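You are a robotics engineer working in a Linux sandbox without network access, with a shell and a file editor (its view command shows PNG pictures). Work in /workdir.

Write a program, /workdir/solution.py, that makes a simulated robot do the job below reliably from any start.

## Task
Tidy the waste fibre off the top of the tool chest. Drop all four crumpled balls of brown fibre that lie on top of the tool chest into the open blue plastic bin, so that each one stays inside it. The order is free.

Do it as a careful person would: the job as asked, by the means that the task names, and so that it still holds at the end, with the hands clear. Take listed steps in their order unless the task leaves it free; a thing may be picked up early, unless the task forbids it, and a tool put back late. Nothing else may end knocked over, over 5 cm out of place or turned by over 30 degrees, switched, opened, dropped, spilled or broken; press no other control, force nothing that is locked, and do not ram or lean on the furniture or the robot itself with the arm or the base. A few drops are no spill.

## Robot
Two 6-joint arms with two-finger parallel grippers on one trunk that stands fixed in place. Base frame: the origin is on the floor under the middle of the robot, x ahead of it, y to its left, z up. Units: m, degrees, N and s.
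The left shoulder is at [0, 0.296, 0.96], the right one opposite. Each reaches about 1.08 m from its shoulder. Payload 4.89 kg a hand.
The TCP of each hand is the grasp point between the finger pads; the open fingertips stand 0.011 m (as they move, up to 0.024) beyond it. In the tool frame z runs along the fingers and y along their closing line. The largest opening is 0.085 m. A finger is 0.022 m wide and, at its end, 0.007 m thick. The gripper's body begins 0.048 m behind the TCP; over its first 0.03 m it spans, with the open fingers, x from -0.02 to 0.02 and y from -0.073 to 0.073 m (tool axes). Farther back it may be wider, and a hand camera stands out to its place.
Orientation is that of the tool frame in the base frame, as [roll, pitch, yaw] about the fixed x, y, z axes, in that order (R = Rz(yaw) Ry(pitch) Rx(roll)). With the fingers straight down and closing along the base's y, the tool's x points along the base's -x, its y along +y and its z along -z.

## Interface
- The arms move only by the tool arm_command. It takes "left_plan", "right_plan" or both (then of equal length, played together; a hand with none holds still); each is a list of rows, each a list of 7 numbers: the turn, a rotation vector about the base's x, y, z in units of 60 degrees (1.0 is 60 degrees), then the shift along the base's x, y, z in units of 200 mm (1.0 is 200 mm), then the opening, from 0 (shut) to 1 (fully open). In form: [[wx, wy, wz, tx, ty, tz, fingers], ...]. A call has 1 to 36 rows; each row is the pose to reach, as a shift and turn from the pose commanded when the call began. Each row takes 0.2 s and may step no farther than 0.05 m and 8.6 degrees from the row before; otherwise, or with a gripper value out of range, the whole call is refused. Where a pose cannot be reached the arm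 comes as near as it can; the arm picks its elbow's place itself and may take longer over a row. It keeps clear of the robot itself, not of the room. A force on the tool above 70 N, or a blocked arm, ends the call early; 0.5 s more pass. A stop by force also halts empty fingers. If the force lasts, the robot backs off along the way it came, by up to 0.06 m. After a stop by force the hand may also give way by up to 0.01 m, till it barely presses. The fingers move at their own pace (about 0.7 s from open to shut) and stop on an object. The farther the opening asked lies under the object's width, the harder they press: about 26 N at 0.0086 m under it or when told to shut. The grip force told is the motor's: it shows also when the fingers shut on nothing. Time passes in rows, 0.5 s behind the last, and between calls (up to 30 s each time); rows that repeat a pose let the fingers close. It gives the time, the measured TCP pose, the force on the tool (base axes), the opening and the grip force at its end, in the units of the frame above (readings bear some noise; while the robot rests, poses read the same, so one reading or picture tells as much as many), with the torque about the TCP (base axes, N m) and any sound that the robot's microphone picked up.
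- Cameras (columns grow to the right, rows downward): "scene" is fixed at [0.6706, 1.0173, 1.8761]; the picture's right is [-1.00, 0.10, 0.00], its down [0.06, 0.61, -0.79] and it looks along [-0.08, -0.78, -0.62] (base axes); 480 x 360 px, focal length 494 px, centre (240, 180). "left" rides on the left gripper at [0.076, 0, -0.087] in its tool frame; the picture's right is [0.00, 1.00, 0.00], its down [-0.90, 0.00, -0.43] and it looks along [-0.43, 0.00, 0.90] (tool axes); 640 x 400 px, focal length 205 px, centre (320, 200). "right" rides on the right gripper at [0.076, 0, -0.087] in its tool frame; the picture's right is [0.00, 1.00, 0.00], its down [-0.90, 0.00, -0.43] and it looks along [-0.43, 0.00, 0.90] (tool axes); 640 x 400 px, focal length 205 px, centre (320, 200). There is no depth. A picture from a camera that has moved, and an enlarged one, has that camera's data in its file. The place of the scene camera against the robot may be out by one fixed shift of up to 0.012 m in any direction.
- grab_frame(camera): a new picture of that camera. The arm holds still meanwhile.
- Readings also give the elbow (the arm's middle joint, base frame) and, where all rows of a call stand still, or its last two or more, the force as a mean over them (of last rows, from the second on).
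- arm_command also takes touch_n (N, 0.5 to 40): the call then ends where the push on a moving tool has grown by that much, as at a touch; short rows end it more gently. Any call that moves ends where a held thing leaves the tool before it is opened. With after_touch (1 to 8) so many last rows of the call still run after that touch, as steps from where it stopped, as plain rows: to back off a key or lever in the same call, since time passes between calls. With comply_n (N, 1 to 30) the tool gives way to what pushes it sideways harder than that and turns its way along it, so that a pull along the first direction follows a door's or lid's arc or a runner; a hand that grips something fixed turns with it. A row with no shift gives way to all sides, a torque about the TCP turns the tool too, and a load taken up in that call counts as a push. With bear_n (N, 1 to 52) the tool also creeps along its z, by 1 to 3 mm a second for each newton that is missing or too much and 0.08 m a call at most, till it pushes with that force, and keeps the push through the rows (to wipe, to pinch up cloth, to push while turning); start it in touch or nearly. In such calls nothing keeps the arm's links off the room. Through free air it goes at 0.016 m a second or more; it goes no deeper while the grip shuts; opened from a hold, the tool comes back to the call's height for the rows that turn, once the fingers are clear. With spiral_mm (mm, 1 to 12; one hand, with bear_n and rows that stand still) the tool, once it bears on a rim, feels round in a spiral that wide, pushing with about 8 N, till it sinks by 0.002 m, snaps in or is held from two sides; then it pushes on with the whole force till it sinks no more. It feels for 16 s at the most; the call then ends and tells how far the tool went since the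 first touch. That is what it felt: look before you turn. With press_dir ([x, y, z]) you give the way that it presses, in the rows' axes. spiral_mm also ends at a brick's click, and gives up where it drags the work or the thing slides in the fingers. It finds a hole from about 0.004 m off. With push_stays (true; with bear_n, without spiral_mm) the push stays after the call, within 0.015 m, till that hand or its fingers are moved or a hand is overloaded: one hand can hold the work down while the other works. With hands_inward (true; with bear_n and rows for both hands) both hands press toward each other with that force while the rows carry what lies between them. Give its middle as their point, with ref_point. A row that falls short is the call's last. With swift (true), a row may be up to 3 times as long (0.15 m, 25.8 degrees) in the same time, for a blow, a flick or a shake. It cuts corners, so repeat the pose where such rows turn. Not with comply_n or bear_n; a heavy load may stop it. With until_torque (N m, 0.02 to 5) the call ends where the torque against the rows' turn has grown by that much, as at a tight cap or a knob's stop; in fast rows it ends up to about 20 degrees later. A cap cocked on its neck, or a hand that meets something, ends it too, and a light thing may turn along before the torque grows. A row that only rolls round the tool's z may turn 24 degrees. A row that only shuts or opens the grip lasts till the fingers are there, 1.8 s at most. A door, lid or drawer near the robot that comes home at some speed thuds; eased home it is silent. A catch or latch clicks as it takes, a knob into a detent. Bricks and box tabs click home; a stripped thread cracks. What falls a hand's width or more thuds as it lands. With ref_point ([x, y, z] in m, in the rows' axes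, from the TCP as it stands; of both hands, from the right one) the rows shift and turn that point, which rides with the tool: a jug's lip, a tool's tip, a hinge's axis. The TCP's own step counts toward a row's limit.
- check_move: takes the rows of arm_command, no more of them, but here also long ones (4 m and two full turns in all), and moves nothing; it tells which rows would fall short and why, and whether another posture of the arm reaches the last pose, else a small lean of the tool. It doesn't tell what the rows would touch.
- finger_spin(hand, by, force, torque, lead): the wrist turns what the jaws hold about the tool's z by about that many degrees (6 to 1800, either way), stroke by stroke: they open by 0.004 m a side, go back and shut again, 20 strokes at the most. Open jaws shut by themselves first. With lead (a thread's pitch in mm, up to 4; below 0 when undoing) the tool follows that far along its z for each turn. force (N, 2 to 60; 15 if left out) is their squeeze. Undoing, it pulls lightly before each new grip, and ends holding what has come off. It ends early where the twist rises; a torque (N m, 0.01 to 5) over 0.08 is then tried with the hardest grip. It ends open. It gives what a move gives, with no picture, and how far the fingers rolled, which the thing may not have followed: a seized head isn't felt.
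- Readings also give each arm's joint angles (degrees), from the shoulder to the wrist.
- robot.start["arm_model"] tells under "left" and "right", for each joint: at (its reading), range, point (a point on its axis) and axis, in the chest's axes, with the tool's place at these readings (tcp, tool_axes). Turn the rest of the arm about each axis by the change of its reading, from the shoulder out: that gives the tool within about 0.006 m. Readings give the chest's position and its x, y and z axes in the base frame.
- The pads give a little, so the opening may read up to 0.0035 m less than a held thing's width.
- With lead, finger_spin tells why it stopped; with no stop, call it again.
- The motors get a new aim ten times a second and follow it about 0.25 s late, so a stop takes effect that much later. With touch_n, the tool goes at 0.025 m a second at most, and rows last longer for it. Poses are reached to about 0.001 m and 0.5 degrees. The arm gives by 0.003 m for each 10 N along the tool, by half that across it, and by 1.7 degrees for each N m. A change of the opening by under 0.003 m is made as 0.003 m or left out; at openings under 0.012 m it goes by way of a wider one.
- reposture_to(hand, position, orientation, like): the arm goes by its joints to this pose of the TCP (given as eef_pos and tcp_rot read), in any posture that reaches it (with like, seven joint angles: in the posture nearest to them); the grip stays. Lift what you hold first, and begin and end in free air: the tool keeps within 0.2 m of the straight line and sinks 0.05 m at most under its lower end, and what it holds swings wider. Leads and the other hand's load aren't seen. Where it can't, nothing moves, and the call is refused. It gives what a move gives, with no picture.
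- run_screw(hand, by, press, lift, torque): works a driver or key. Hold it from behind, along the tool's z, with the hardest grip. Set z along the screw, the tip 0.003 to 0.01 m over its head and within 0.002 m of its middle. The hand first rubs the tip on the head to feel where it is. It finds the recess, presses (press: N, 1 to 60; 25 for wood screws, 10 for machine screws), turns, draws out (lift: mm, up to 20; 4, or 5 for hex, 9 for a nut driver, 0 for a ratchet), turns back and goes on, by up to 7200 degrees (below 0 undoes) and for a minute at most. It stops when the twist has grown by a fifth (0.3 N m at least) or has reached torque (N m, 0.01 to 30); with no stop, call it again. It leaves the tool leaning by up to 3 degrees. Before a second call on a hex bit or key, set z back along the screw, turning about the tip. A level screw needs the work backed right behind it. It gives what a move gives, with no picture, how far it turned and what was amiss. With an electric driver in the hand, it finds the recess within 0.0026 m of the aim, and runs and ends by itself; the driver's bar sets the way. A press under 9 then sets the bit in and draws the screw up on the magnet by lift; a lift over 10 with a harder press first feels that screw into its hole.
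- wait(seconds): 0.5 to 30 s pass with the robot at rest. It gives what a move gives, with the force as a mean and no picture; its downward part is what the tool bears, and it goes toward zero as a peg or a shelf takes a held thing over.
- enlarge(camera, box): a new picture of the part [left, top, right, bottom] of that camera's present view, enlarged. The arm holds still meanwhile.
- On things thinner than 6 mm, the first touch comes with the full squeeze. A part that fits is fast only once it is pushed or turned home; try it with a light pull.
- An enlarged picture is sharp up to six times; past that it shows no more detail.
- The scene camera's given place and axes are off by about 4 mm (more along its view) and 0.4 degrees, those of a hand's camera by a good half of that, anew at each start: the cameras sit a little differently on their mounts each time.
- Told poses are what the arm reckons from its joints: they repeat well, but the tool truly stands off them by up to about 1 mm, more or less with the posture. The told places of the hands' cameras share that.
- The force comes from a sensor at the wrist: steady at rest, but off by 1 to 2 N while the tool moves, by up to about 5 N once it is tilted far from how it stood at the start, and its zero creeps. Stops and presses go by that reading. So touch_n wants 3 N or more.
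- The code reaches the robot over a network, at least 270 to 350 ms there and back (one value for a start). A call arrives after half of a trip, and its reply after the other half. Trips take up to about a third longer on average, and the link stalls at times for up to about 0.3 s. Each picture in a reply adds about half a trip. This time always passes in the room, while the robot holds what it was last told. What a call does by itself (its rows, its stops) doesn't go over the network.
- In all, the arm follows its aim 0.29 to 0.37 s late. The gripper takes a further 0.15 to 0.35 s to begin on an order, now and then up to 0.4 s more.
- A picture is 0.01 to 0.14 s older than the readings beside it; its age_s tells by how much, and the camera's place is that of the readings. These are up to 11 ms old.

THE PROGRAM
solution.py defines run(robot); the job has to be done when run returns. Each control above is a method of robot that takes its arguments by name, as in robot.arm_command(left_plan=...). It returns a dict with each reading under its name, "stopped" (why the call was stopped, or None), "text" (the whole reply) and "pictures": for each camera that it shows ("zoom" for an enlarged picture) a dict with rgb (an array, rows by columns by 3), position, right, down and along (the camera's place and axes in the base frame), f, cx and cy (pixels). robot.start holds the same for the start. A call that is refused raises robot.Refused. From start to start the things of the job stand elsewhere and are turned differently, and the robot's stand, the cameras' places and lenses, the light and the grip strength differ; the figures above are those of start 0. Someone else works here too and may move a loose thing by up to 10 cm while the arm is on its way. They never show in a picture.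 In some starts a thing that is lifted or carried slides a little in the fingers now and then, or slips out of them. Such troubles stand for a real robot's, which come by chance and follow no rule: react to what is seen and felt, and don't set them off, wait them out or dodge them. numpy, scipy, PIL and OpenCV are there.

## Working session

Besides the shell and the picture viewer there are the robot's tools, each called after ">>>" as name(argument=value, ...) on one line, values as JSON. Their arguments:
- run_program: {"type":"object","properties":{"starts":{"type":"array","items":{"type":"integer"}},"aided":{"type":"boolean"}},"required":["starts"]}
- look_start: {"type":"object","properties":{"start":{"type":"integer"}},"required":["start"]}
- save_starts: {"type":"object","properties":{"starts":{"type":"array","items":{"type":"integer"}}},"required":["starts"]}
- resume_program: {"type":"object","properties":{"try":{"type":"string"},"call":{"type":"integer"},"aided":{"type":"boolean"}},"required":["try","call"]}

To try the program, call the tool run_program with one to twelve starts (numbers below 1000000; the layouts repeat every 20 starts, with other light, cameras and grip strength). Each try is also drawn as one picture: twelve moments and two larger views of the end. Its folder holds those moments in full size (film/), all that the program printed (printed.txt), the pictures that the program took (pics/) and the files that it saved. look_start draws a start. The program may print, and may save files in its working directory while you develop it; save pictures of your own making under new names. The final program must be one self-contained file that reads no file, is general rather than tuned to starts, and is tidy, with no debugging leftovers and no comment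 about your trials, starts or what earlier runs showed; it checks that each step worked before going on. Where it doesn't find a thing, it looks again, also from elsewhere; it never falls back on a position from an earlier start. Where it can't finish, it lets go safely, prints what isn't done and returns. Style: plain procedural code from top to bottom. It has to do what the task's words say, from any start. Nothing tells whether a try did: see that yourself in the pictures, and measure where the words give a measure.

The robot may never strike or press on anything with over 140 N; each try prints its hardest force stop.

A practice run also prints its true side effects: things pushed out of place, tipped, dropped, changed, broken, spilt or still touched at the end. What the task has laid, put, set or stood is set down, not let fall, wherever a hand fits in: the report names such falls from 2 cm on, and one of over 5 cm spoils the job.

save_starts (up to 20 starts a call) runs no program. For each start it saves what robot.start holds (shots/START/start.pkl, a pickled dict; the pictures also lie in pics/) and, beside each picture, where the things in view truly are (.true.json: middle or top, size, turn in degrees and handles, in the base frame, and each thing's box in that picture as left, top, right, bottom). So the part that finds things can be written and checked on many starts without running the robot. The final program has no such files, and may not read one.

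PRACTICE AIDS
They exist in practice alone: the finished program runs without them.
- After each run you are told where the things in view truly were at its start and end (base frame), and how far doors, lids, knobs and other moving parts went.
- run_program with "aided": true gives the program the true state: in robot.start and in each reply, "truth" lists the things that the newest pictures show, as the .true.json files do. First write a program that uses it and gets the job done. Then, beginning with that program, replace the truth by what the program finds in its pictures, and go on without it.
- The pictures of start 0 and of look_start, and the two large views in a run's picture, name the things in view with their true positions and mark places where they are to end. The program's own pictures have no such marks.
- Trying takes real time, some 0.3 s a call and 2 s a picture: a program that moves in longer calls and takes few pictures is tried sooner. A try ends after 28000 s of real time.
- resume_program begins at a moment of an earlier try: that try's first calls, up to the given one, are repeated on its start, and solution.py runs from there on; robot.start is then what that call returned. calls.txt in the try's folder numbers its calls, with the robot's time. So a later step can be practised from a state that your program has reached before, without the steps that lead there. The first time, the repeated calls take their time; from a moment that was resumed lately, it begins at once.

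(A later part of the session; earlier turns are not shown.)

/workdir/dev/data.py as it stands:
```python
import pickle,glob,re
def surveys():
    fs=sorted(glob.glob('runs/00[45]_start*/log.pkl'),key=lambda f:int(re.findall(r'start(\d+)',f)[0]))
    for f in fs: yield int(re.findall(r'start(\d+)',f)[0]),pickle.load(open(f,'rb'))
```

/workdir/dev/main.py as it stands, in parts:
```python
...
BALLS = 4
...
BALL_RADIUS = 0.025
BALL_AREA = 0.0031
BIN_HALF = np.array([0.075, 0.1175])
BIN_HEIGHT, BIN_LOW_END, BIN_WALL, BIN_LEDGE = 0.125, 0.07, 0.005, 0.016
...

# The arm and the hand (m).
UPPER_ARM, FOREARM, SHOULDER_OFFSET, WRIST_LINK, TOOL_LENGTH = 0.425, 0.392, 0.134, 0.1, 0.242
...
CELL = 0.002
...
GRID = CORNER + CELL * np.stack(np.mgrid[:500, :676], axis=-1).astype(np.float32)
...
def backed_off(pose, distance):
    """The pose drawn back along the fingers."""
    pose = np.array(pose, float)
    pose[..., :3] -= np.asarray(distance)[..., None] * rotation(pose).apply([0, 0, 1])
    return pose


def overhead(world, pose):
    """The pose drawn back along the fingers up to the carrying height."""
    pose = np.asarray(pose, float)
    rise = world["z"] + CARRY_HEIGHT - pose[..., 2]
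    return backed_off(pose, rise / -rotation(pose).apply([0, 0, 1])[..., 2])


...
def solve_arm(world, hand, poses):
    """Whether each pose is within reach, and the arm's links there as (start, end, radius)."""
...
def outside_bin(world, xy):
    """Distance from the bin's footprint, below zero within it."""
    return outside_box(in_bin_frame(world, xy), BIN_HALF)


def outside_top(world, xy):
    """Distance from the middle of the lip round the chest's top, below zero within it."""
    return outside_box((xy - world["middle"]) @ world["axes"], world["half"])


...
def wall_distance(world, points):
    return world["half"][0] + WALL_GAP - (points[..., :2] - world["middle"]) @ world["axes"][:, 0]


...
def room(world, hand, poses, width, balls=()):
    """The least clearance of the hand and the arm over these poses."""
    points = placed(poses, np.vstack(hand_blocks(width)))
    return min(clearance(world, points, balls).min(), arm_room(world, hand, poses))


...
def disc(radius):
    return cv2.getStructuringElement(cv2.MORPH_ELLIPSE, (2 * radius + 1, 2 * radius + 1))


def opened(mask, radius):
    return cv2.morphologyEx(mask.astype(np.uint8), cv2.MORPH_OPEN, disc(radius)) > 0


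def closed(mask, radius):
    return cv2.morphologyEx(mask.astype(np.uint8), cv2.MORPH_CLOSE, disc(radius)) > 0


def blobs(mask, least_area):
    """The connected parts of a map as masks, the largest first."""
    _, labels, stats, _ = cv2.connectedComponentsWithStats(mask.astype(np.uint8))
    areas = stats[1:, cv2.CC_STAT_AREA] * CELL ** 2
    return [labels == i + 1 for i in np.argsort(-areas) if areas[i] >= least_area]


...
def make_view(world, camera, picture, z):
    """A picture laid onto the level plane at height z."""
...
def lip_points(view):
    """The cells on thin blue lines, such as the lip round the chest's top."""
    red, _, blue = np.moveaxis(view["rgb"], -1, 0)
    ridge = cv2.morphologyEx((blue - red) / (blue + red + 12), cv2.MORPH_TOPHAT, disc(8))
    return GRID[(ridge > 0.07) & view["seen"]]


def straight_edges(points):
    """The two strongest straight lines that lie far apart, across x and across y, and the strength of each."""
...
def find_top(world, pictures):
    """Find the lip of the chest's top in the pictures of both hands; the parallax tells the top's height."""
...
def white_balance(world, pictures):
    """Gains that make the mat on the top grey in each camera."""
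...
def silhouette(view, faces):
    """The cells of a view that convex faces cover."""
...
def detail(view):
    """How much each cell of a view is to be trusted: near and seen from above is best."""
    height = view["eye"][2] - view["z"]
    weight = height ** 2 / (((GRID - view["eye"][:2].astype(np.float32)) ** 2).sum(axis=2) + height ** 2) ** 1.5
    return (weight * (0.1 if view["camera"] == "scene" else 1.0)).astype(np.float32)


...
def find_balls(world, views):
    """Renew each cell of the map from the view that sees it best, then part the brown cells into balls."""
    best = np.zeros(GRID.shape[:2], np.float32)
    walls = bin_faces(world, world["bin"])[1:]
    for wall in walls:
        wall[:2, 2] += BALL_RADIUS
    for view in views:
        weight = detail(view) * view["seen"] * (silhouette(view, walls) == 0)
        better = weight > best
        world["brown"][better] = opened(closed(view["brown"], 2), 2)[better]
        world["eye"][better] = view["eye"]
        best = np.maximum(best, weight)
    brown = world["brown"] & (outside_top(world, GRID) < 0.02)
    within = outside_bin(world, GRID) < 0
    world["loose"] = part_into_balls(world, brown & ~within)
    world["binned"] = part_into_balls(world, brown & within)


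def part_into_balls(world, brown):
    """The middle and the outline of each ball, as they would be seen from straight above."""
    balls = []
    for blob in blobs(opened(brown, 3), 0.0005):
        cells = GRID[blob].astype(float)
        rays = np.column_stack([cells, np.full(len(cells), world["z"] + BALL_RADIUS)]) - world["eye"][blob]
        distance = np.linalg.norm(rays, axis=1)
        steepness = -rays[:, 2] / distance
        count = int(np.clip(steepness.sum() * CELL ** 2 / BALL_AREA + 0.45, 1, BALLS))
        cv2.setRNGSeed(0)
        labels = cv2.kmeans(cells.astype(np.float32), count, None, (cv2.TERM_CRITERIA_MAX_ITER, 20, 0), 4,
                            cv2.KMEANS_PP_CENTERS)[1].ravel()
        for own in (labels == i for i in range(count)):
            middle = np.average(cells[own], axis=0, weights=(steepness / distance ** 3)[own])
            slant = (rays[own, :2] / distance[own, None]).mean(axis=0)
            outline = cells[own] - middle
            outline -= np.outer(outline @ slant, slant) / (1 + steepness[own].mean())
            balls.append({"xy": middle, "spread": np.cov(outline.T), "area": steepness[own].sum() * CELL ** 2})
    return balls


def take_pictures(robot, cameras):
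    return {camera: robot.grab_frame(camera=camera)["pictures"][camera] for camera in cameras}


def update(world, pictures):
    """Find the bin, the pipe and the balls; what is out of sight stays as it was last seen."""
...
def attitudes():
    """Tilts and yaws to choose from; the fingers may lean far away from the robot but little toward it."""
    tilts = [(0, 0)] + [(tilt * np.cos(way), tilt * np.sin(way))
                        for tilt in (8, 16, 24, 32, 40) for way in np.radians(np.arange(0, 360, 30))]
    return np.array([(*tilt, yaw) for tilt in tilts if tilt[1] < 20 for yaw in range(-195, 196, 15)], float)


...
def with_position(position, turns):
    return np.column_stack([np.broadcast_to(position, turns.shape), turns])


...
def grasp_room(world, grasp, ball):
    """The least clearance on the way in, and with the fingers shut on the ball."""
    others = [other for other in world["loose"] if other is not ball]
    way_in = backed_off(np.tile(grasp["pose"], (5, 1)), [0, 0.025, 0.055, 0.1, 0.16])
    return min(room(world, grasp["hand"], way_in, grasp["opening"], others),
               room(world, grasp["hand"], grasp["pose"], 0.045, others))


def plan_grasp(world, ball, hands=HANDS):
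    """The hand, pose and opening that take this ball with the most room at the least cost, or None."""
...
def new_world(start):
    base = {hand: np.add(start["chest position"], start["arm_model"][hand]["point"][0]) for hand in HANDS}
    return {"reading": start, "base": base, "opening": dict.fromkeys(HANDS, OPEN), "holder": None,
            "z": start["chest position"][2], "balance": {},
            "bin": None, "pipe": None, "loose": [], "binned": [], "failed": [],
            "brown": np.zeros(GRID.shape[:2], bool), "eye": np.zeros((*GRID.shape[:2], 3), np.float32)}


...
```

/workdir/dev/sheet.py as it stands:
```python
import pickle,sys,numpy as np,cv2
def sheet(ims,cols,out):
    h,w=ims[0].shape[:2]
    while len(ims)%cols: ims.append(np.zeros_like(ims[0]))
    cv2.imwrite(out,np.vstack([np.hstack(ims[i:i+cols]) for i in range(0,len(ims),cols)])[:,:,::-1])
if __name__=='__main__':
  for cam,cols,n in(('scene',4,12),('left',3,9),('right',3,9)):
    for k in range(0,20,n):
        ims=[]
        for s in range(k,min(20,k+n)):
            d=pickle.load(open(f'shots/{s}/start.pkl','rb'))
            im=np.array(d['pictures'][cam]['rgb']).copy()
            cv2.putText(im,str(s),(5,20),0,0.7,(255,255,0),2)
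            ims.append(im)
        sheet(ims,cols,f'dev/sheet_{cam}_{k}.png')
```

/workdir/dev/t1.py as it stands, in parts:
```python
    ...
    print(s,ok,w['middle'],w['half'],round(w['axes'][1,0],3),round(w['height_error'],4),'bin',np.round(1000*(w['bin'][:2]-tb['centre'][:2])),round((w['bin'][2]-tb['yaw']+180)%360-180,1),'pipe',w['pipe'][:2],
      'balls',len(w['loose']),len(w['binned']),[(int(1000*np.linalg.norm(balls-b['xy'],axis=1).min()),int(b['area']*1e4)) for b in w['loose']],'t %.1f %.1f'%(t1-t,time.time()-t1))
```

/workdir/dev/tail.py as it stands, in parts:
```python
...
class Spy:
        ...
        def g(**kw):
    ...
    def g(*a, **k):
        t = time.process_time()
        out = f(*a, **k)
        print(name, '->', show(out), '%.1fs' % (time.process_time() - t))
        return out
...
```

View /workdir/dev/t3.png

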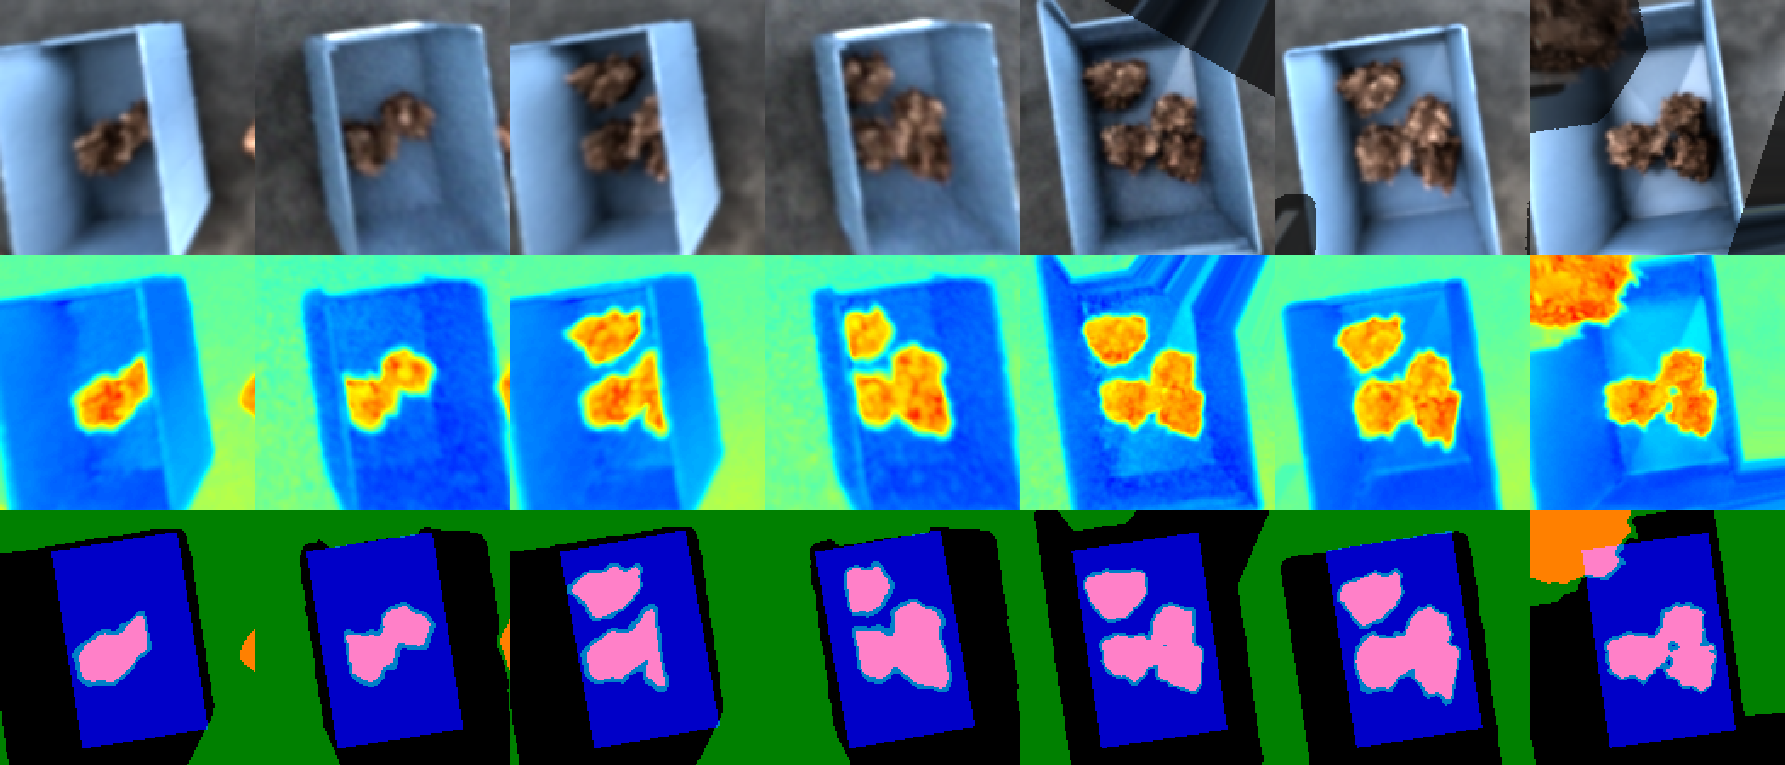

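```bash
cd /workdir && cp dev/main.py dev/main_v1.py && python - <<'EOF'
import re
s=open('dev/main.py').read()
a=s.index('def part_into_balls'); b=s.index('def take_pictures')
new='''def describe_ball(world, cells, eyes):
    """The middle, the spread and the area of some brown cells, as they would be seen from straight above."""
    rays = np.column_stack([cells, np.full(len(cells), world["z"] + BALL_RADIUS)]) - eyes
    distance = np.linalg.norm(rays, axis=1)
    steepness = -rays[:, 2] / distance
    middle = np.average(cells, axis=0, weights=steepness / distance ** 3)
    slant = (rays[:, :2] / distance[:, None]).mean(axis=0)
    outline = cells - middle
    outline -= np.outer(outline @ slant, slant) / (1 + steepness.mean())
    return {"xy": middle, "spread": np.cov(outline.T), "area": steepness.sum() * CELL ** 2}


def part_into_balls(world, brown, largest_area):
    """Split each brown blob until no part is larger or longer than a ball."""
    balls = []
    for blob in blobs(opened(brown, 3), LEAST_BALL_AREA):
        cells, eyes = GRID[blob], world["eye"][blob]
        for count in range(1, BALLS + 1):
            cv2.setRNGSeed(0)
            labels = cv2.kmeans(cells, count, None, (cv2.TERM_CRITERIA_MAX_ITER, 20, 0), 4, cv2.KMEANS_PP_CENTERS)[1]
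            parts = [describe_ball(world, cells[own], eyes[own]) for own in labels.T == np.arange(count)[:, None]]
            length = max(4 * np.sqrt(np.linalg.eigvalsh(part["spread"]).max()) for part in parts)
            if length < LONGEST_BALL and max(part["area"] for part in parts) < largest_area:
                break
        balls += [part for part in parts if part["area"] > LEAST_BALL_AREA]
    return balls


'''
s=s[:a]+new+s[b:]
s=s.replace('''    world["loose"] = part_into_balls(world, brown & ~within)
    world["binned"] = part_into_balls(world, brown & within)''','''    world["loose"] = part_into_balls(world, brown & ~within, LARGEST_ON_MAT)
    world["binned"] = part_into_balls(world, brown & within, LARGEST_IN_BIN)''')
s=s.replace('''BALL_AREA = 0.0031
''','')
s=s.replace('''# The arm and the hand (m).''','''# A ball's outline (m and square metres); blur makes it larger on the dark mat than in the light bin.
LONGEST_BALL = 0.098
LEAST_BALL_AREA, LARGEST_IN_BIN, LARGEST_ON_MAT = 0.0006, 0.0034, 0.0058

# The arm and the hand (m).''')
open('dev/main.py','w').write(s)
t=open('dev/t1.py').read()
t=t.replace("int(b['area']*1e4)) for b","int(b['area']*1e4),int(4000*np.sqrt(np.linalg.eigvalsh(b['spread']).max()))) for b")
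open('dev/t1.py','w').write(t)
EOF
python dev/t1.py | cut -c1-260 | sed 's/.*bin/bin/'
cat > dev/t4.py <<'EOF'
# replay the looks of a run through the present perception
import numpy as np,cv2,sys,pickle
sys.path.insert(0,'dev')
import main as S
np.set_printoptions(precision=3,suppress=True,linewidth=200)
L=pickle.load(open(sys.argv[1]+'/log.pkl','rb'))
brown=np.zeros(S.GRID.shape[:2],bool); eye=np.zeros((*S.GRID.shape[:2],3),np.float32)
for i,l in enumerate(L):
    w=dict(l['world'],brown=brown,eye=eye)
    if min(w['reading'][h+'_eef_pos'][2] for h in S.HANDS)>1.39: brown[:]=False
    if w['holder']:
        pass
    S.update(w,l['pics'])
    balls=np.array([x['centre'][:2] for x in l['truth'] if 'clump' in x['name']]).reshape(-1,2)
    def f(b):
        e=(1000*(b['xy']-balls[np.linalg.norm(balls-b['xy'],axis=1).argmin()])).round().astype(int) if len(balls) else b['xy']
        return f"{e}a{b['area']*1e4:.0f}l{4000*np.sqrt(np.linalg.eigvalsh(b['spread']).max()):.0f}"
    print(i,''.join(c[0] for c in l['pics']),'loose',*map(f,w['loose']),'| binned',*map(f,w['binned']))
EOF
python dev/t4.py runs/006_start0
```

```text
[  0.5797   0.2394   1.3999   0.1599 -11.9006  -0.1792] [ True] [[0.1359 0.4125 1.3779]] [0.135, 0.406, 1.378] [5.7, 10.3, 0.0, 42.3, 64.4, 91.3, 5.3]
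[  0.5797  -0.1902   1.3998  -0.1007 -12.      -0.0105] [ True] [[ 0.1582 -0.4004  1.3728]] [0.1571, -0.3929, 1.373] [11.3, 13.6, 0.0, 38.0, 63.4, 92.5, 11.1]Traceback (most recent call last):
  File "/workdir/dev/t1.py", line 24, in <module>
    S.white_balance(w,L['pics']); S.update(w,L['pics'])
                                  ~~~~~~~~^^^^^^^^^^^^^
  File "/workdir/dev/main.py", line 524, in update
    find_balls(world, views)
    ~~~~~~~~~~^^^^^^^^^^^^^^
  File "/workdir/dev/main.py", line 481, in find_balls
    world["loose"] = part_into_balls(world, brown & ~within, LARGEST_ON_MAT)
                     ~~~~~~~~~~~~~~~^^^^^^^^^^^^^^^^^^^^^^^^^^^^^^^^^^^^^^^^
  File "/workdir/dev/main.py", line 504, in part_into_balls
    labels = cv2.kmeans(cells, count, None, (cv2.TERM_CRITERIA_MAX_ITER, 20, 0), 4, cv2.KMEANS_PP_CENTERS)[1]
             ~~~~~~~~~~^^^^^^^^^^^^^^^^^^^^^^^^^^^^^^^^^^^^^^^^^^^^^^^^^^^^^^^^^^^^^^^^^^^^^^^^^^^^^^^^^^^
cv2.error: OpenCV(4.12.0) /io/opencv/modules/core/src/kmeans.cpp:242: error: (-215:Assertion failed) data0.dims <= 2 && type == CV_32F && K > 0 in function 'kmeans'

Traceback (most recent call last):
  File "/workdir/dev/t4.py", line 13, in <module>
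    S.update(w,l['pics'])
    ~~~~~~~~^^^^^^^^^^^^^
  File "/workdir/dev/main.py", line 524, in update
    find_balls(world, views)
    ~~~~~~~~~~^^^^^^^^^^^^^^
  File "/workdir/dev/main.py", line 481, in find_balls
    world["loose"] = part_into_balls(world, brown & ~within, LARGEST_ON_MAT)
                     ~~~~~~~~~~~~~~~^^^^^^^^^^^^^^^^^^^^^^^^^^^^^^^^^^^^^^^^
  File "/workdir/dev/main.py", line 504, in part_into_balls
    labels = cv2.kmeans(cells, count, None, (cv2.TERM_CRITERIA_MAX_ITER, 20, 0), 4, cv2.KMEANS_PP_CENTERS)[1]
             ~~~~~~~~~~^^^^^^^^^^^^^^^^^^^^^^^^^^^^^^^^^^^^^^^^^^^^^^^^^^^^^^^^^^^^^^^^^^^^^^^^^^^^^^^^^^^
cv2.error: OpenCV(4.12.0) /io/opencv/modules/core/src/kmeans.cpp:242: error: (-215:Assertion failed) data0.dims <= 2 && type == CV_32F && K > 0 in function 'kmeans'
```

```bash
cd /workdir && python - <<'EOF'
s=open('dev/main.py').read()
s=s.replace('''            labels = cv2.kmeans(cells, count, None, (cv2.TERM_CRITERIA_MAX_ITER, 20, 0), 4, cv2.KMEANS_PP_CENTERS)[1]
''','''            labels = cv2.kmeans(cells.astype(np.float32), count, None, (cv2.TERM_CRITERIA_MAX_ITER, 20, 0), 4,
                                cv2.KMEANS_PP_CENTERS)[1]
''')
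open('dev/main.py','w').write(s)
EOF
python dev/t1.py | cut -c1-300 | sed 's/.*bin/bin/'; python dev/t4.py runs/006_start0
```

```text
[  0.5797   0.2394   1.3999   0.1599 -11.9006  -0.1792] [ True] [[0.1359 0.4125 1.3779]] [0.135, 0.406, 1.378] [5.7, 10.3, 0.0, 42.3, 64.4, 91.3, 5.3]
[  0.5797  -0.1902   1.3998  -0.1007 -12.      -0.0105] [ True] [[ 0.1582 -0.4004  1.3728]] [0.1571, -0.3929, 1.373] [11.3, 13.6, 0.0, 38.0, 63.4, 92.5, 11.1]
bin [ 2. -1.] 1.0 pipe [0.8311 0.238 ] balls 4 0 [(5, 46, 89), (7, 34, 71), (0, 33, 66), (0, 30, 67)] t 0.3 0.5
bin [2. 2.] 1.5 pipe [0.8849 0.2724] balls 4 0 [(1, 37, 73), (2, 41, 79), (4, 34, 74), (6, 23, 58)] t 0.2 0.6
bin [-1. -0.] 0.0 pipe [0.8318 0.2417] balls 4 0 [(4, 40, 77), (1, 39, 81), (6, 32, 68), (4, 29, 65)] t 0.2 0.5
bin [5. 0.] -0.5 pipe [0.7896 0.2219] balls 4 0 [(3, 37, 79), (6, 33, 69), (5, 31, 68), (3, 27, 61)] t 0.3 0.5
bin [1. 4.] 0.5 pipe [0.7878 0.2374] balls 4 0 [(6, 37, 72), (5, 37, 81), (1, 27, 63), (2, 27, 64)] t 0.2 0.5
bin [2. 1.] 0.0 pipe [0.8901 0.2292] balls 4 0 [(8, 43, 84), (5, 39, 77), (8, 34, 75), (3, 25, 59)] t 0.2 0.5
bin [-0.  1.] 0.0 pipe [0.7523 0.29  ] balls 4 0 [(1, 39, 80), (8, 36, 74), (3, 34, 73), (1, 26, 63)] t 0.2 0.5
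bin [ 0. -2.] 0.0 pipe [0.7024 0.2369] balls 4 0 [(3, 37, 81), (4, 33, 70), (5, 30, 67), (3, 25, 60)] t 0.3 0.5
bin [ 4. -0.] 0.5 pipe [0.8403 0.3671] balls 4 0 [(6, 34, 67), (1, 37, 79), (4, 31, 68), (2, 25, 58)] t 0.2 0.5
bin [-1. -2.] 0.5 pipe [0.7873 0.2451] balls 4 0 [(1, 39, 82), (7, 37, 76), (4, 37, 73), (3, 31, 68)] t 0.2 0.5
bin [ 3. -1.] 0.5 pipe [0.8886 0.1731] balls 4 0 [(8, 39, 76), (4, 39, 84), (6, 32, 69), (4, 27, 66)] t 0.2 0.5
bin [4. 3.] 1.0 pipe [0.9346 0.2893] balls 4 0 [(15, 31, 66), (5, 38, 83), (1, 34, 73), (6, 30, 68)] t 0.2 0.5
bin [-0.  2.] 0.0 pipe [0.8368 0.3675] balls 4 0 [(1, 38, 83), (7, 27, 63), (4, 32, 68), (5, 31, 67)] t 0.2 0.5
bin [-1.  0.] -1.0 pipe [0.781  0.1892] balls 4 0 [(1, 39, 77), (8, 39, 80), (3, 33, 70), (9, 23, 56)] t 0.2 0.5
bin [3. 2.] -0.5 pipe [0.7919 0.3047] balls 4 0 [(2, 39, 77), (0, 37, 82), (6, 31, 72), (2, 28, 62)] t 0.3 0.5
bin [-2. -2.] -1.0 pipe [0.8402 0.2359] balls 4 0 [(6, 36, 72), (5, 39, 84), (1, 33, 72), (10, 33, 72)] t 0.2 0.5
bin [5. 5.] -0.5 pipe [0.7938 0.2278] balls 4 0 [(4, 38, 76), (5, 38, 75), (4, 36, 79), (7, 27, 61)] t 0.3 0.5
bin [-1. -0.] 0.5 pipe [0.8693 0.2378] balls 4 0 [(4, 37, 73), (2, 31, 70), (1, 35, 85), (7, 31, 69)] t 0.2 0.5
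bin [-1.  1.] -1.0 pipe [0.838 0.157] balls 4 0 [(10, 36, 72), (4, 36, 81), (3, 32, 69), (1, 22, 57)] t 0.2 0.5
bin [4. 1.] 0.0 pipe [0.9241 0.2352] balls 4 0 [(4, 35, 72), (1, 37, 81), (4, 32, 68), (2, 29, 66)] t 0.2 0.5
bin [1. 3.] 0.0 pipe [0.8865 0.2764] balls 4 0 [(5, 37, 73), (7, 39, 79), (3, 34, 72), (3, 23, 59)] t 0.2 0.5
bin [1. 2.] 0.5 pipe [0.7897 0.2327] balls 4 0 [(6, 36, 70), (2, 37, 82), (5, 30, 68), (1, 28, 64)] t 0.2 0.5
bin [-1. -0.] -0.5 pipe [0.7881 0.2485] balls 4 0 [(1, 39, 83), (8, 35, 73), (0, 31, 70), (4, 33, 69)] t 0.3 0.5
bin [-2. -4.] 0.0 pipe [0.9298 0.2821] balls 4 0 [(22, 31, 65), (4, 37, 83), (8, 35, 76), (5, 30, 67)] t 0.2 0.5
0 lrs loose [-6  2]a47l89 [-3 -7]a32l69 [0 1]a33l67 [0 1]a31l67 | binned
1 lrs loose [-18  -3]a38l93 [-18   8]a30l71 [-3 -9]a33l69 [-1  1]a34l71 | binned
2 lrs loose [-6  2]a47l88 [-3 -7]a35l73 [0 1]a33l68 [-1  2]a30l67 | binned
3 lrs loose [-5  5]a47l90 [-9 -5]a32l68 [0 4]a36l70 [-2  2]a30l68 | binned
4 lr loose [-16  -2]a32l70 [-5  6]a47l91 [0 4]a34l70 [-2  2]a33l74 | binned
5 r loose [-24  -1]a30l70 [-5  6]a47l91 [-4  7]a31l69 [0 4]a34l70 | binned
6 lrs loose [  5 -13]a33l70 [ -3 -14]a47l91 [0 4]a36l69 | binned
7 l loose [  5 -13]a33l70 [-5  6]a47l89 [0 4]a36l71 | binned
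8 lrs loose [-6  2]a48l90 [-4 -7]a34l71 [0 1]a34l68 | binned [2 5]a19l52
9 lrs loose [ -4 -10]a34l71 [-3  8]a41l86 [1 2]a27l63 | binned [2 1]a17l53
10 lr loose [-3 17]a40l86 [ -4 -10]a33l70 [1 0]a26l61 | binned [2 1]a17l53
11 l loose [-4 27]a40l88 [ -4 -10]a33l70 [ 0 -3]a26l61 | binned [2 1]a17l53
12 lrs loose [-12   0]a44l86 [ -4 -10]a34l71 | binned [1 6]a24l61
13 r loose [-12   0]a44l86 [ -4 -10]a34l71 | binned [1 6]a24l61
14 lrs loose [-5  1]a48l89 [-3 -7]a35l71 | binned [-7 14]a28l90 [ 3 13]a8l39
15 lrs loose [-5  5]a46l90 [-1 -5]a34l71 | binned [ 11 -19]a14l50 [ 18 -22]a15l74 [ 3 13]a8l39
16 lr loose [-5  5]a46l90 [-3 -4]a33l71 | binned [ 12 -19]a14l50 [-16  28]a15l74 [-31  63]a8l39
17 r loose [-5  5]a46l90 [-8 -1]a31l70 | binned [ 12 -19]a14l50 [-16  28]a15l74 [-31  63]a8l39
18 lrs loose [-4 -6]a38l79 | binned [ 2 -2]a21l59 [ 1 -1]a25l65
19 l loose [-5  6]a47l89 | binned [7 6]a19l69 [ 3 -2]a21l61
20 lrs loose [-6  2]a48l91 | binned [-5 20]a33l90 [ 3 12]a10l51 [3 7]a11l51
21 lrs loose [-5  2]a41l87 | binned [ 3 -2]a19l54 [ 4 -2]a21l61 [  6 -17]a23l76
22 lr loose [-5  5]a39l87 | binned [ 3 -2]a19l55 [ 4 -2]a21l61 [  6 -17]a23l76
23 l loose [-7 12]a35l78 | binned [ 3 -2]a19l55 [ 4 -2]a21l61 [  6 -17]a23l76
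24 lrs loose | binned [-1 -3]a22l58 [ 0 -2]a25l63 [ 3 -2]a21l60
25 r loose | binned [-1 -3]a22l58 [ 0 -2]a25l63 [ 3 -2]a21l60
26 lrs loose | binned [ 23 -16]a17l82 [2 3]a17l57 [4 7]a11l49 [ 5 13]a10l50 [-3  7]a20l54
27 lrs loose | binned [ 4 -2]a21l58 [ 0 -6]a22l58 [0 1]a25l64 [-1 -1]a29l71
28 lrs loose | binned [ 4 -2]a22l60 [ 3 -1]a20l54 [ 0 -4]a26l62 [ 1 -2]a23l59
29 lrs loose | binned [ 4 -2]a22l60 [ 3 -1]a20l54 [  9 -18]a15l53 [  4 -13]a13l55
30 lrs loose | binned [-4  1]a27l66 [ 1 -5]a24l62 [-1  1]a32l71 [0 0]a20l53
31 lrs loose | binned [ 4 -1]a22l61 [ 0 -3]a21l58 [2 1]a27l62 [-2  2]a29l71
```

```bash
cd /workdir && python - <<'EOF'
s=open('dev/main.py').read()
old='''        weight = detail(view) * view["seen"] * (silhouette(view, walls) == 0)
        better = weight > best
        world["brown"][better] = opened(closed(view["brown"], 2), 2)[better]
'''
new='''        brown = opened(closed(view["brown"], 2), 2)
        hidden = silhouette(view, walls)
        hidden |= cv2.dilate(hidden, disc(5)) & ~brown
        weight = detail(view) * view["seen"] * (hidden == 0)
        better = weight > best
        world["brown"][better] = brown[better]
'''
assert old in s
s=s.replace(old,new)
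open('dev/main.py','w').write(s)
EOF
python dev/t4.py runs/006_start0 | tail -24
cat > dev/mc.py <<'EOF'
import numpy as np,cv2,sys,time,pickle
sys.path.insert(0,'dev')
from data import surveys
import main as S
np.set_printoptions(precision=3,suppress=True,linewidth=200)
rng=np.random.default_rng(int(sys.argv[1]))
n=bad=0
for s,L in surveys():
    if s>19 or s%2!=int(sys.argv[1])%2: continue
    w=S.new_world(L['start']); w['reading']=L['state']; w['z']=0.96
    if not S.find_top(w,L['pics']):
        w.update(axes=np.eye(2),half=np.array([.224,.335]))
        vs=[S.make_view(w,h,L['pics'][h],0.96) for h in S.HANDS]
        e=np.mean([S.straight_edges(S.lip_points(v))[0] for v in vs],0)
        w['middle']=np.array([0.635,e[1].mean()])
    S.white_balance(w,L['pics']); S.update(w,L['pics'])
    loose=list(w['loose'])
    for k in range(int(sys.argv[2])):
        while True:
            i=rng.integers(4); a=rng.uniform(0,7); xy=loose[i]['xy']+rng.uniform(0.03,0.1)*np.array([np.cos(a),np.sin(a)])
            if k%2: xy=w['middle']+w['half']*rng.uniform(-1,1,2)
            if S.outside_top(w,xy)<-0.028 and S.outside_bin(w,xy)>0.024 and np.linalg.norm(xy-w['pipe'][:2])>0.046 and min(np.linalg.norm(xy-b['xy']) for j,b in enumerate(loose) if j!=i)>0.05: break
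        b=dict(loose[i],xy=xy); w['loose']=[b]
        t=time.time(); g=S.plan_grasp(w,b); n+=1
        if g is None or g['room']<0.008:
            bad+=g is None
            print(s,'moved' if k%2==0 else 'any',xy,'top %.3f bin %.3f pipe %.3f wall %.3f'%(S.outside_top(w,xy),S.outside_bin(w,xy),np.linalg.norm(xy-w['pipe'][:2]),S.wall_distance(w,xy)),g and (g['hand'],g['pose'][3:],round(g['room'],3)),'%.1fs'%(time.time()-t),flush=True)
print(n,bad)
EOF
export OMP_NUM_THREADS=1 OPENBLAS_NUM_THREADS=1; (timeout 550 python dev/mc.py 0 24 > dev/mc0.txt &  timeout 550 python dev/mc.py 1 24 > dev/mc1.txt; wait); cat dev/mc0.txt dev/mc1.txt
```

```text
8 lrs loose [-6  2]a48l90 [-4 -7]a34l71 [0 1]a34l68 | binned [4 0]a25l71
9 lrs loose [ -4 -10]a34l71 [-3  8]a41l86 [1 2]a27l63 | binned [ 4 -1]a25l71
10 lr loose [-3 17]a40l86 [ -4 -10]a33l70 [1 0]a26l61 | binned [ 4 -1]a25l71
11 l loose [-4 27]a40l88 [ -4 -10]a33l70 [ 0 -3]a26l61 | binned [ 4 -1]a25l71
12 lrs loose [-12   0]a44l86 [ -4 -10]a34l71 | binned [1 6]a24l61
13 r loose [-12   0]a44l86 [ -4 -10]a34l71 | binned [1 6]a24l61
14 lrs loose [-5  1]a48l89 [-3 -7]a35l71 | binned [ 5 -3]a20l59 [ 4 -1]a25l68
15 lrs loose [-5  5]a46l90 [-1 -5]a34l71 | binned [ 8 -1]a23l71 [ 7 -6]a22l68
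16 lr loose [-5  5]a46l90 [-3 -4]a33l71 | binned [-27  44]a22l69 [ 8 -2]a24l71
17 r loose [-5  5]a46l90 [-8 -1]a31l70 | binned [-27  44]a22l69 [ 8 -2]a24l71
18 lrs loose [-4 -6]a38l79 | binned [ 2 -2]a21l59 [ 1 -1]a25l65
19 l loose [-5  6]a47l89 | binned [ 3 -2]a21l61 [4 5]a22l70
20 lrs loose [-6  2]a48l91 | binned [ 3 -2]a21l59 [ 4 -1]a25l69 [ 1 -6]a21l59
21 lrs loose [-5  2]a41l87 | binned [ 6 -3]a22l63 [  5 -15]a26l80 [ 3 -3]a19l55
22 lr loose [-5  5]a39l87 | binned [  5 -15]a26l80 [ 3 -3]a20l56 [ 5 -3]a22l63
23 l loose [-7 12]a35l78 | binned [  5 -15]a26l80 [ 3 -3]a20l56 [ 5 -3]a22l63
24 lrs loose | binned [ 4 -3]a22l64 [-1 -3]a22l59 [ 1 -4]a26l70
25 r loose | binned [ 1 -3]a26l68 [-1 -3]a22l58 [ 3 -3]a22l63
26 lrs loose | binned [ 2 -5]a21l59 [ 3 -1]a26l72 [ 5 -3]a22l60 [-2  1]a25l69
27 lrs loose | binned [ 4 -2]a21l58 [ 0 -6]a22l58 [0 1]a25l64 [-1 -1]a30l75
28 lrs loose | binned [ 4 -2]a21l57 [3 0]a19l53 [0 0]a26l67 [-1 -1]a30l75
29 lrs loose | binned [ 3 -1]a19l54 [ 10 -12]a23l65 [2 9]a25l67 [-4 14]a24l68
30 lrs loose | binned [ 1 -5]a24l62 [-1  1]a33l78 [-4  1]a27l67 [0 0]a20l53
31 lrs loose | binned [ 4 -1]a22l61 [ 0 -3]a21l58 [2 1]a27l62 [-2  2]a30l77
0 any [ 0.826 -0.021] top -0.033 bin 0.071 pipe 0.261 wall 0.063 ('right', array([24.,  0., 30.]), np.float64(0.004)) 2.0s
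2 any [0.859 0.077] top -0.053 bin 0.040 pipe 0.167 wall 0.083 None 1.6s
2 any [0.828 0.139] top -0.084 bin 0.032 pipe 0.103 wall 0.114 ('left', array([-32.,   0.,  30.]), np.float64(0.003)) 1.9s
6 moved [ 0.493 -0.074] top -0.031 bin 0.026 pipe 0.447 wall 0.444 ('right', array([  8.   , -13.856,  30.   ]), np.float64(0.007)) 4.1s
12 any [0.77 0.21] top -0.144 bin 0.034 pipe 0.171 wall 0.174 ('left', array([-13.856,   8.   ,  30.   ]), np.float64(0.005)) 2.4s
240 1
15 any [0.883 0.05 ] top -0.031 bin 0.046 pipe 0.191 wall 0.061 None 1.3s
19 any [0.905 0.119] top -0.058 bin 0.062 pipe 0.118 wall 0.088 None 1.1s
240 2/workdir/dev/main.py:104: RuntimeWarning: invalid value encountered in arcsin
  heading = np.arctan2(dy, dx) + SIDE[hand] * np.arcsin(SHOULDER_OFFSET / np.hypot(dx, dy))
```

```bash
cd /workdir && cat > dev/worlds.py <<'EOF'
import numpy as np,pickle,sys,os
sys.path.insert(0,'dev')
from data import surveys
import main as S
def worlds():
    if os.path.exists('dev/worlds.pkl'): return pickle.load(open('dev/worlds.pkl','rb'))
    W={}
    for s,L in surveys():
        if s>19: continue
        w=S.new_world(L['start']); w['reading']={k:v for k,v in L['state'].items() if k!='pictures'}; w['z']=0.96
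        if not S.find_top(w,L['pics']):
            w.update(axes=np.eye(2),half=np.array([.224,.335]))
            vs=[S.make_view(w,h,L['pics'][h],0.96) for h in S.HANDS]
            e=np.mean([S.straight_edges(S.lip_points(v))[0] for v in vs],0)
            w['middle']=np.array([0.635,e[1].mean()])
        S.white_balance(w,L['pics']); S.update(w,L['pics'])
        del w['brown'],w['eye']
        W[s]=w
    pickle.dump(W,open('dev/worlds.pkl','wb'))
    return W
EOF
cat > dev/t5.py <<'EOF'
import numpy as np,sys,time,itertools
sys.path.insert(0,'dev')
from worlds import worlds
import main as S
np.set_printoptions(precision=3,suppress=True,linewidth=200)
W=worlds()
for s,xy in ((2,(0.859,0.077)),(15,(0.883,0.05)),(19,(0.905,0.119)),(2,(0.828,0.139))):
    w=W[s]; b=dict(w['loose'][1],xy=np.array(xy)); w['loose']=[b]
    print(s,'bin',w['bin'],'mid',w['middle'])
    for label,gap,stretch,back,over,off in (('base',.03,.805,0.008,1,0),('wall',.045,.805,0.008,1,0),('stretch',.03,.814,0.008,1,0),('back',.03,.805,.018,1,0),('nooverhead',.03,.805,0.008,0,0),('off',.03,.805,0.008,1,1)):
        S.WALL_GAP=gap; S.FULL_STRETCH=stretch
        best=(-1,None)
        for hand in S.HANDS:
          for o in ([(0,0)] if not off else [(0.01,0),(-0.01,0),(0,0.01),(0,-0.01)]):
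            poses=S.with_position([*(b['xy']+o),w['z']+S.GRASP_HEIGHT],S.attitudes()); poses=S.backed_off(poses,np.full(len(poses),back))
            ok=S.solve_arm(w,hand,poses)[0]&(S.solve_arm(w,hand,S.overhead(w,poses))[0]|(not over))
            for p in poses[ok]:
                if S.room(w,hand,p,0.07)<best[0]: continue
                r=S.grasp_room(w,dict(hand=hand,pose=p,opening=0.07),b)
                if r>best[0]: best=(r,hand,p)
        print('  ',label,best)
EOF
OMP_NUM_THREADS=1 python dev/t5.py
```

```text
2 bin [  0.758   0.019 200.   ] mid [0.688 0.069]
   base (np.float64(-0.0008726191447399473), 'left', array([   0.859,    0.081,    0.995,  -32.   ,    0.   , -135.   ]))
   wall (np.float64(-4.623717621688329e-05), 'left', array([   0.859,    0.081,    0.995,  -32.   ,    0.   , -150.   ]))
   stretch (np.float64(-0.0008726191447399473), 'left', array([   0.859,    0.081,    0.995,  -32.   ,    0.   , -135.   ]))
   back (np.float64(0.0019265087321256175), 'left', array([   0.859,    0.089,    1.002,  -40.   ,    0.   , -135.   ]))
   nooverhead (np.float64(-0.0008726191447399473), 'left', array([   0.859,    0.081,    0.995,  -32.   ,    0.   , -135.   ]))
   off (np.float64(0.002547582288516731), 'left', array([   0.859,    0.091,    0.995,  -32.   ,    0.   , -135.   ]))
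15 bin [  0.737  -0.038 104.   ] mid [ 0.688 -0.031]
   base (np.float64(-0.0003690031911274261), 'left', array([  0.881,   0.053,   0.995, -20.785, -12.   ,   0.   ]))
   wall (np.float64(-0.0003690031911274261), 'left', array([  0.881,   0.053,   0.995, -20.785, -12.   ,   0.   ]))
   stretch (np.float64(0.0011145832041863507), 'left', array([  0.882,   0.052,   0.996, -13.856,  -8.   ,   0.   ]))
   back (np.float64(0.010020351418734225), 'left', array([  0.878,   0.058,   1.003, -27.713, -16.   ,  15.   ]))
   nooverhead (np.float64(0.00598270720416455), 'left', array([  0.883,   0.053,   0.995, -24.   ,   0.   ,   0.   ]))
   off (np.float64(0.005185174580167152), 'left', array([  0.891,   0.053,   0.995, -20.785, -12.   ,   0.   ]))
19 bin [  0.769   0.054 181.   ] mid [0.739 0.021]
   base (np.float64(-0.007366437698231421), 'left', array([  0.903,   0.122,   0.995, -20.785, -12.   , -30.   ]))
   wall (np.float64(-0.007366437698231421), 'left', array([  0.903,   0.122,   0.995, -20.785, -12.   , -30.   ]))
   stretch (np.float64(-0.007366437698231421), 'left', array([  0.903,   0.122,   0.995, -20.785, -12.   , -30.   ]))
   back (np.float64(-0.00631241906379712), 'left', array([   0.901,    0.125,    1.004,  -20.785,  -12.   , -135.   ]))
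   nooverhead (np.float64(0.0028827721508822637), 'left', array([  0.905,   0.122,   0.995, -24.   ,   0.   , -30.   ]))
   off (np.float64(-6.533002532900511e-05), 'left', array([   0.913,    0.122,    0.995,  -20.785,  -12.   , -135.   ]))Traceback (most recent call last):
  File "/workdir/dev/t5.py", line 8, in <module>
    w=W[s]; b=dict(w['loose'][1],xy=np.array(xy)); w['loose']=[b]
                   ~~~~~~~~~~^^^
IndexError: list index out of range
```

```bash
cd /workdir && cat > dev/t6.py <<'EOF'
import numpy as np,cv2,sys,time,pickle
sys.path.insert(0,'dev')
from data import surveys
from worlds import worlds
import main as S
np.set_printoptions(precision=1,suppress=True,linewidth=200)
W=worlds()
rows=[]
def add(w,cam,pic,truth):
    balls=np.array([t['centre'] for t in truth if 'clump' in t['name']]).reshape(-1,3)
    v=S.make_view(w,cam,pic,w['z']+S.BALL_RADIUS)
    w=dict(w,brown=np.zeros(S.GRID.shape[:2],bool),eye=np.zeros((*S.GRID.shape[:2],3),np.float32))
    S.find_balls(w,[v])
    for b in w['loose']:
        if b['area']<0.0024 or not len(balls): continue
        t=balls[np.linalg.norm(balls[:,:2]-b['xy'],axis=1).argmin()]
        d=b['xy']-v['eye'][:2]; tan=np.linalg.norm(d)/(v['eye'][2]-v['z']); d/=np.linalg.norm(d)
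        e=b['xy']-t[:2]
        rows.append((tan,1000*e@d,1000*(e[0]*d[1]-e[1]*d[0]),v['eye'][2]-v['z'],t[2]))
for s,L in surveys():
    if s>19: break
    for cam in S.HANDS: add(W[s],cam,L['pics'][cam],L['truth'])
for l in pickle.load(open('runs/006_start0/log.pkl','rb'))[2:24]:
    for cam in S.HANDS:
        if cam in l['pics']: add(l['world'],cam,l['pics'][cam],l['truth'])
r=np.array(rows)
for name,sel in (('high',r[:,3]>0.4),('low',r[:,3]<0.4)):
  for a,b in ((0,.3),(.3,.6),(.6,.9),(.9,1.2),(1.2,1.6),(1.6,5)):
    m=sel&(r[:,0]>=a)&(r[:,0]<b)
    if m.any(): print(name,a,b,m.sum(),'radial mean %.1f sd %.1f'%(r[m,1].mean(),r[m,1].std()),'cross sd %.1f'%r[m,2].std())
print(np.unique(r[:,4],return_counts=True))
EOF
OMP_NUM_THREADS=1 python dev/t6.py
```

```text
high 0 0.3 36 radial mean -0.2 sd 3.0 cross sd 3.7
high 0.3 0.6 40 radial mean -1.5 sd 3.3 cross sd 2.8
high 0.6 0.9 57 radial mean -4.3 sd 4.4 cross sd 4.6
high 0.9 1.2 43 radial mean -4.3 sd 4.3 cross sd 3.6
high 1.2 1.6 5 radial mean -5.8 sd 5.9 cross sd 1.9
low 0 0.3 3 radial mean -5.1 sd 2.3 cross sd 1.3
low 0.3 0.6 7 radial mean -2.0 sd 3.2 cross sd 2.6
low 0.6 0.9 4 radial mean -7.8 sd 4.1 cross sd 2.0
low 0.9 1.2 1 radial mean -8.7 sd 0.0 cross sd 0.0
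low 1.6 5 1 radial mean -15.8 sd 0.0 cross sd 0.0
(array([1., 1., 1.]), array([60, 95, 42]))
```

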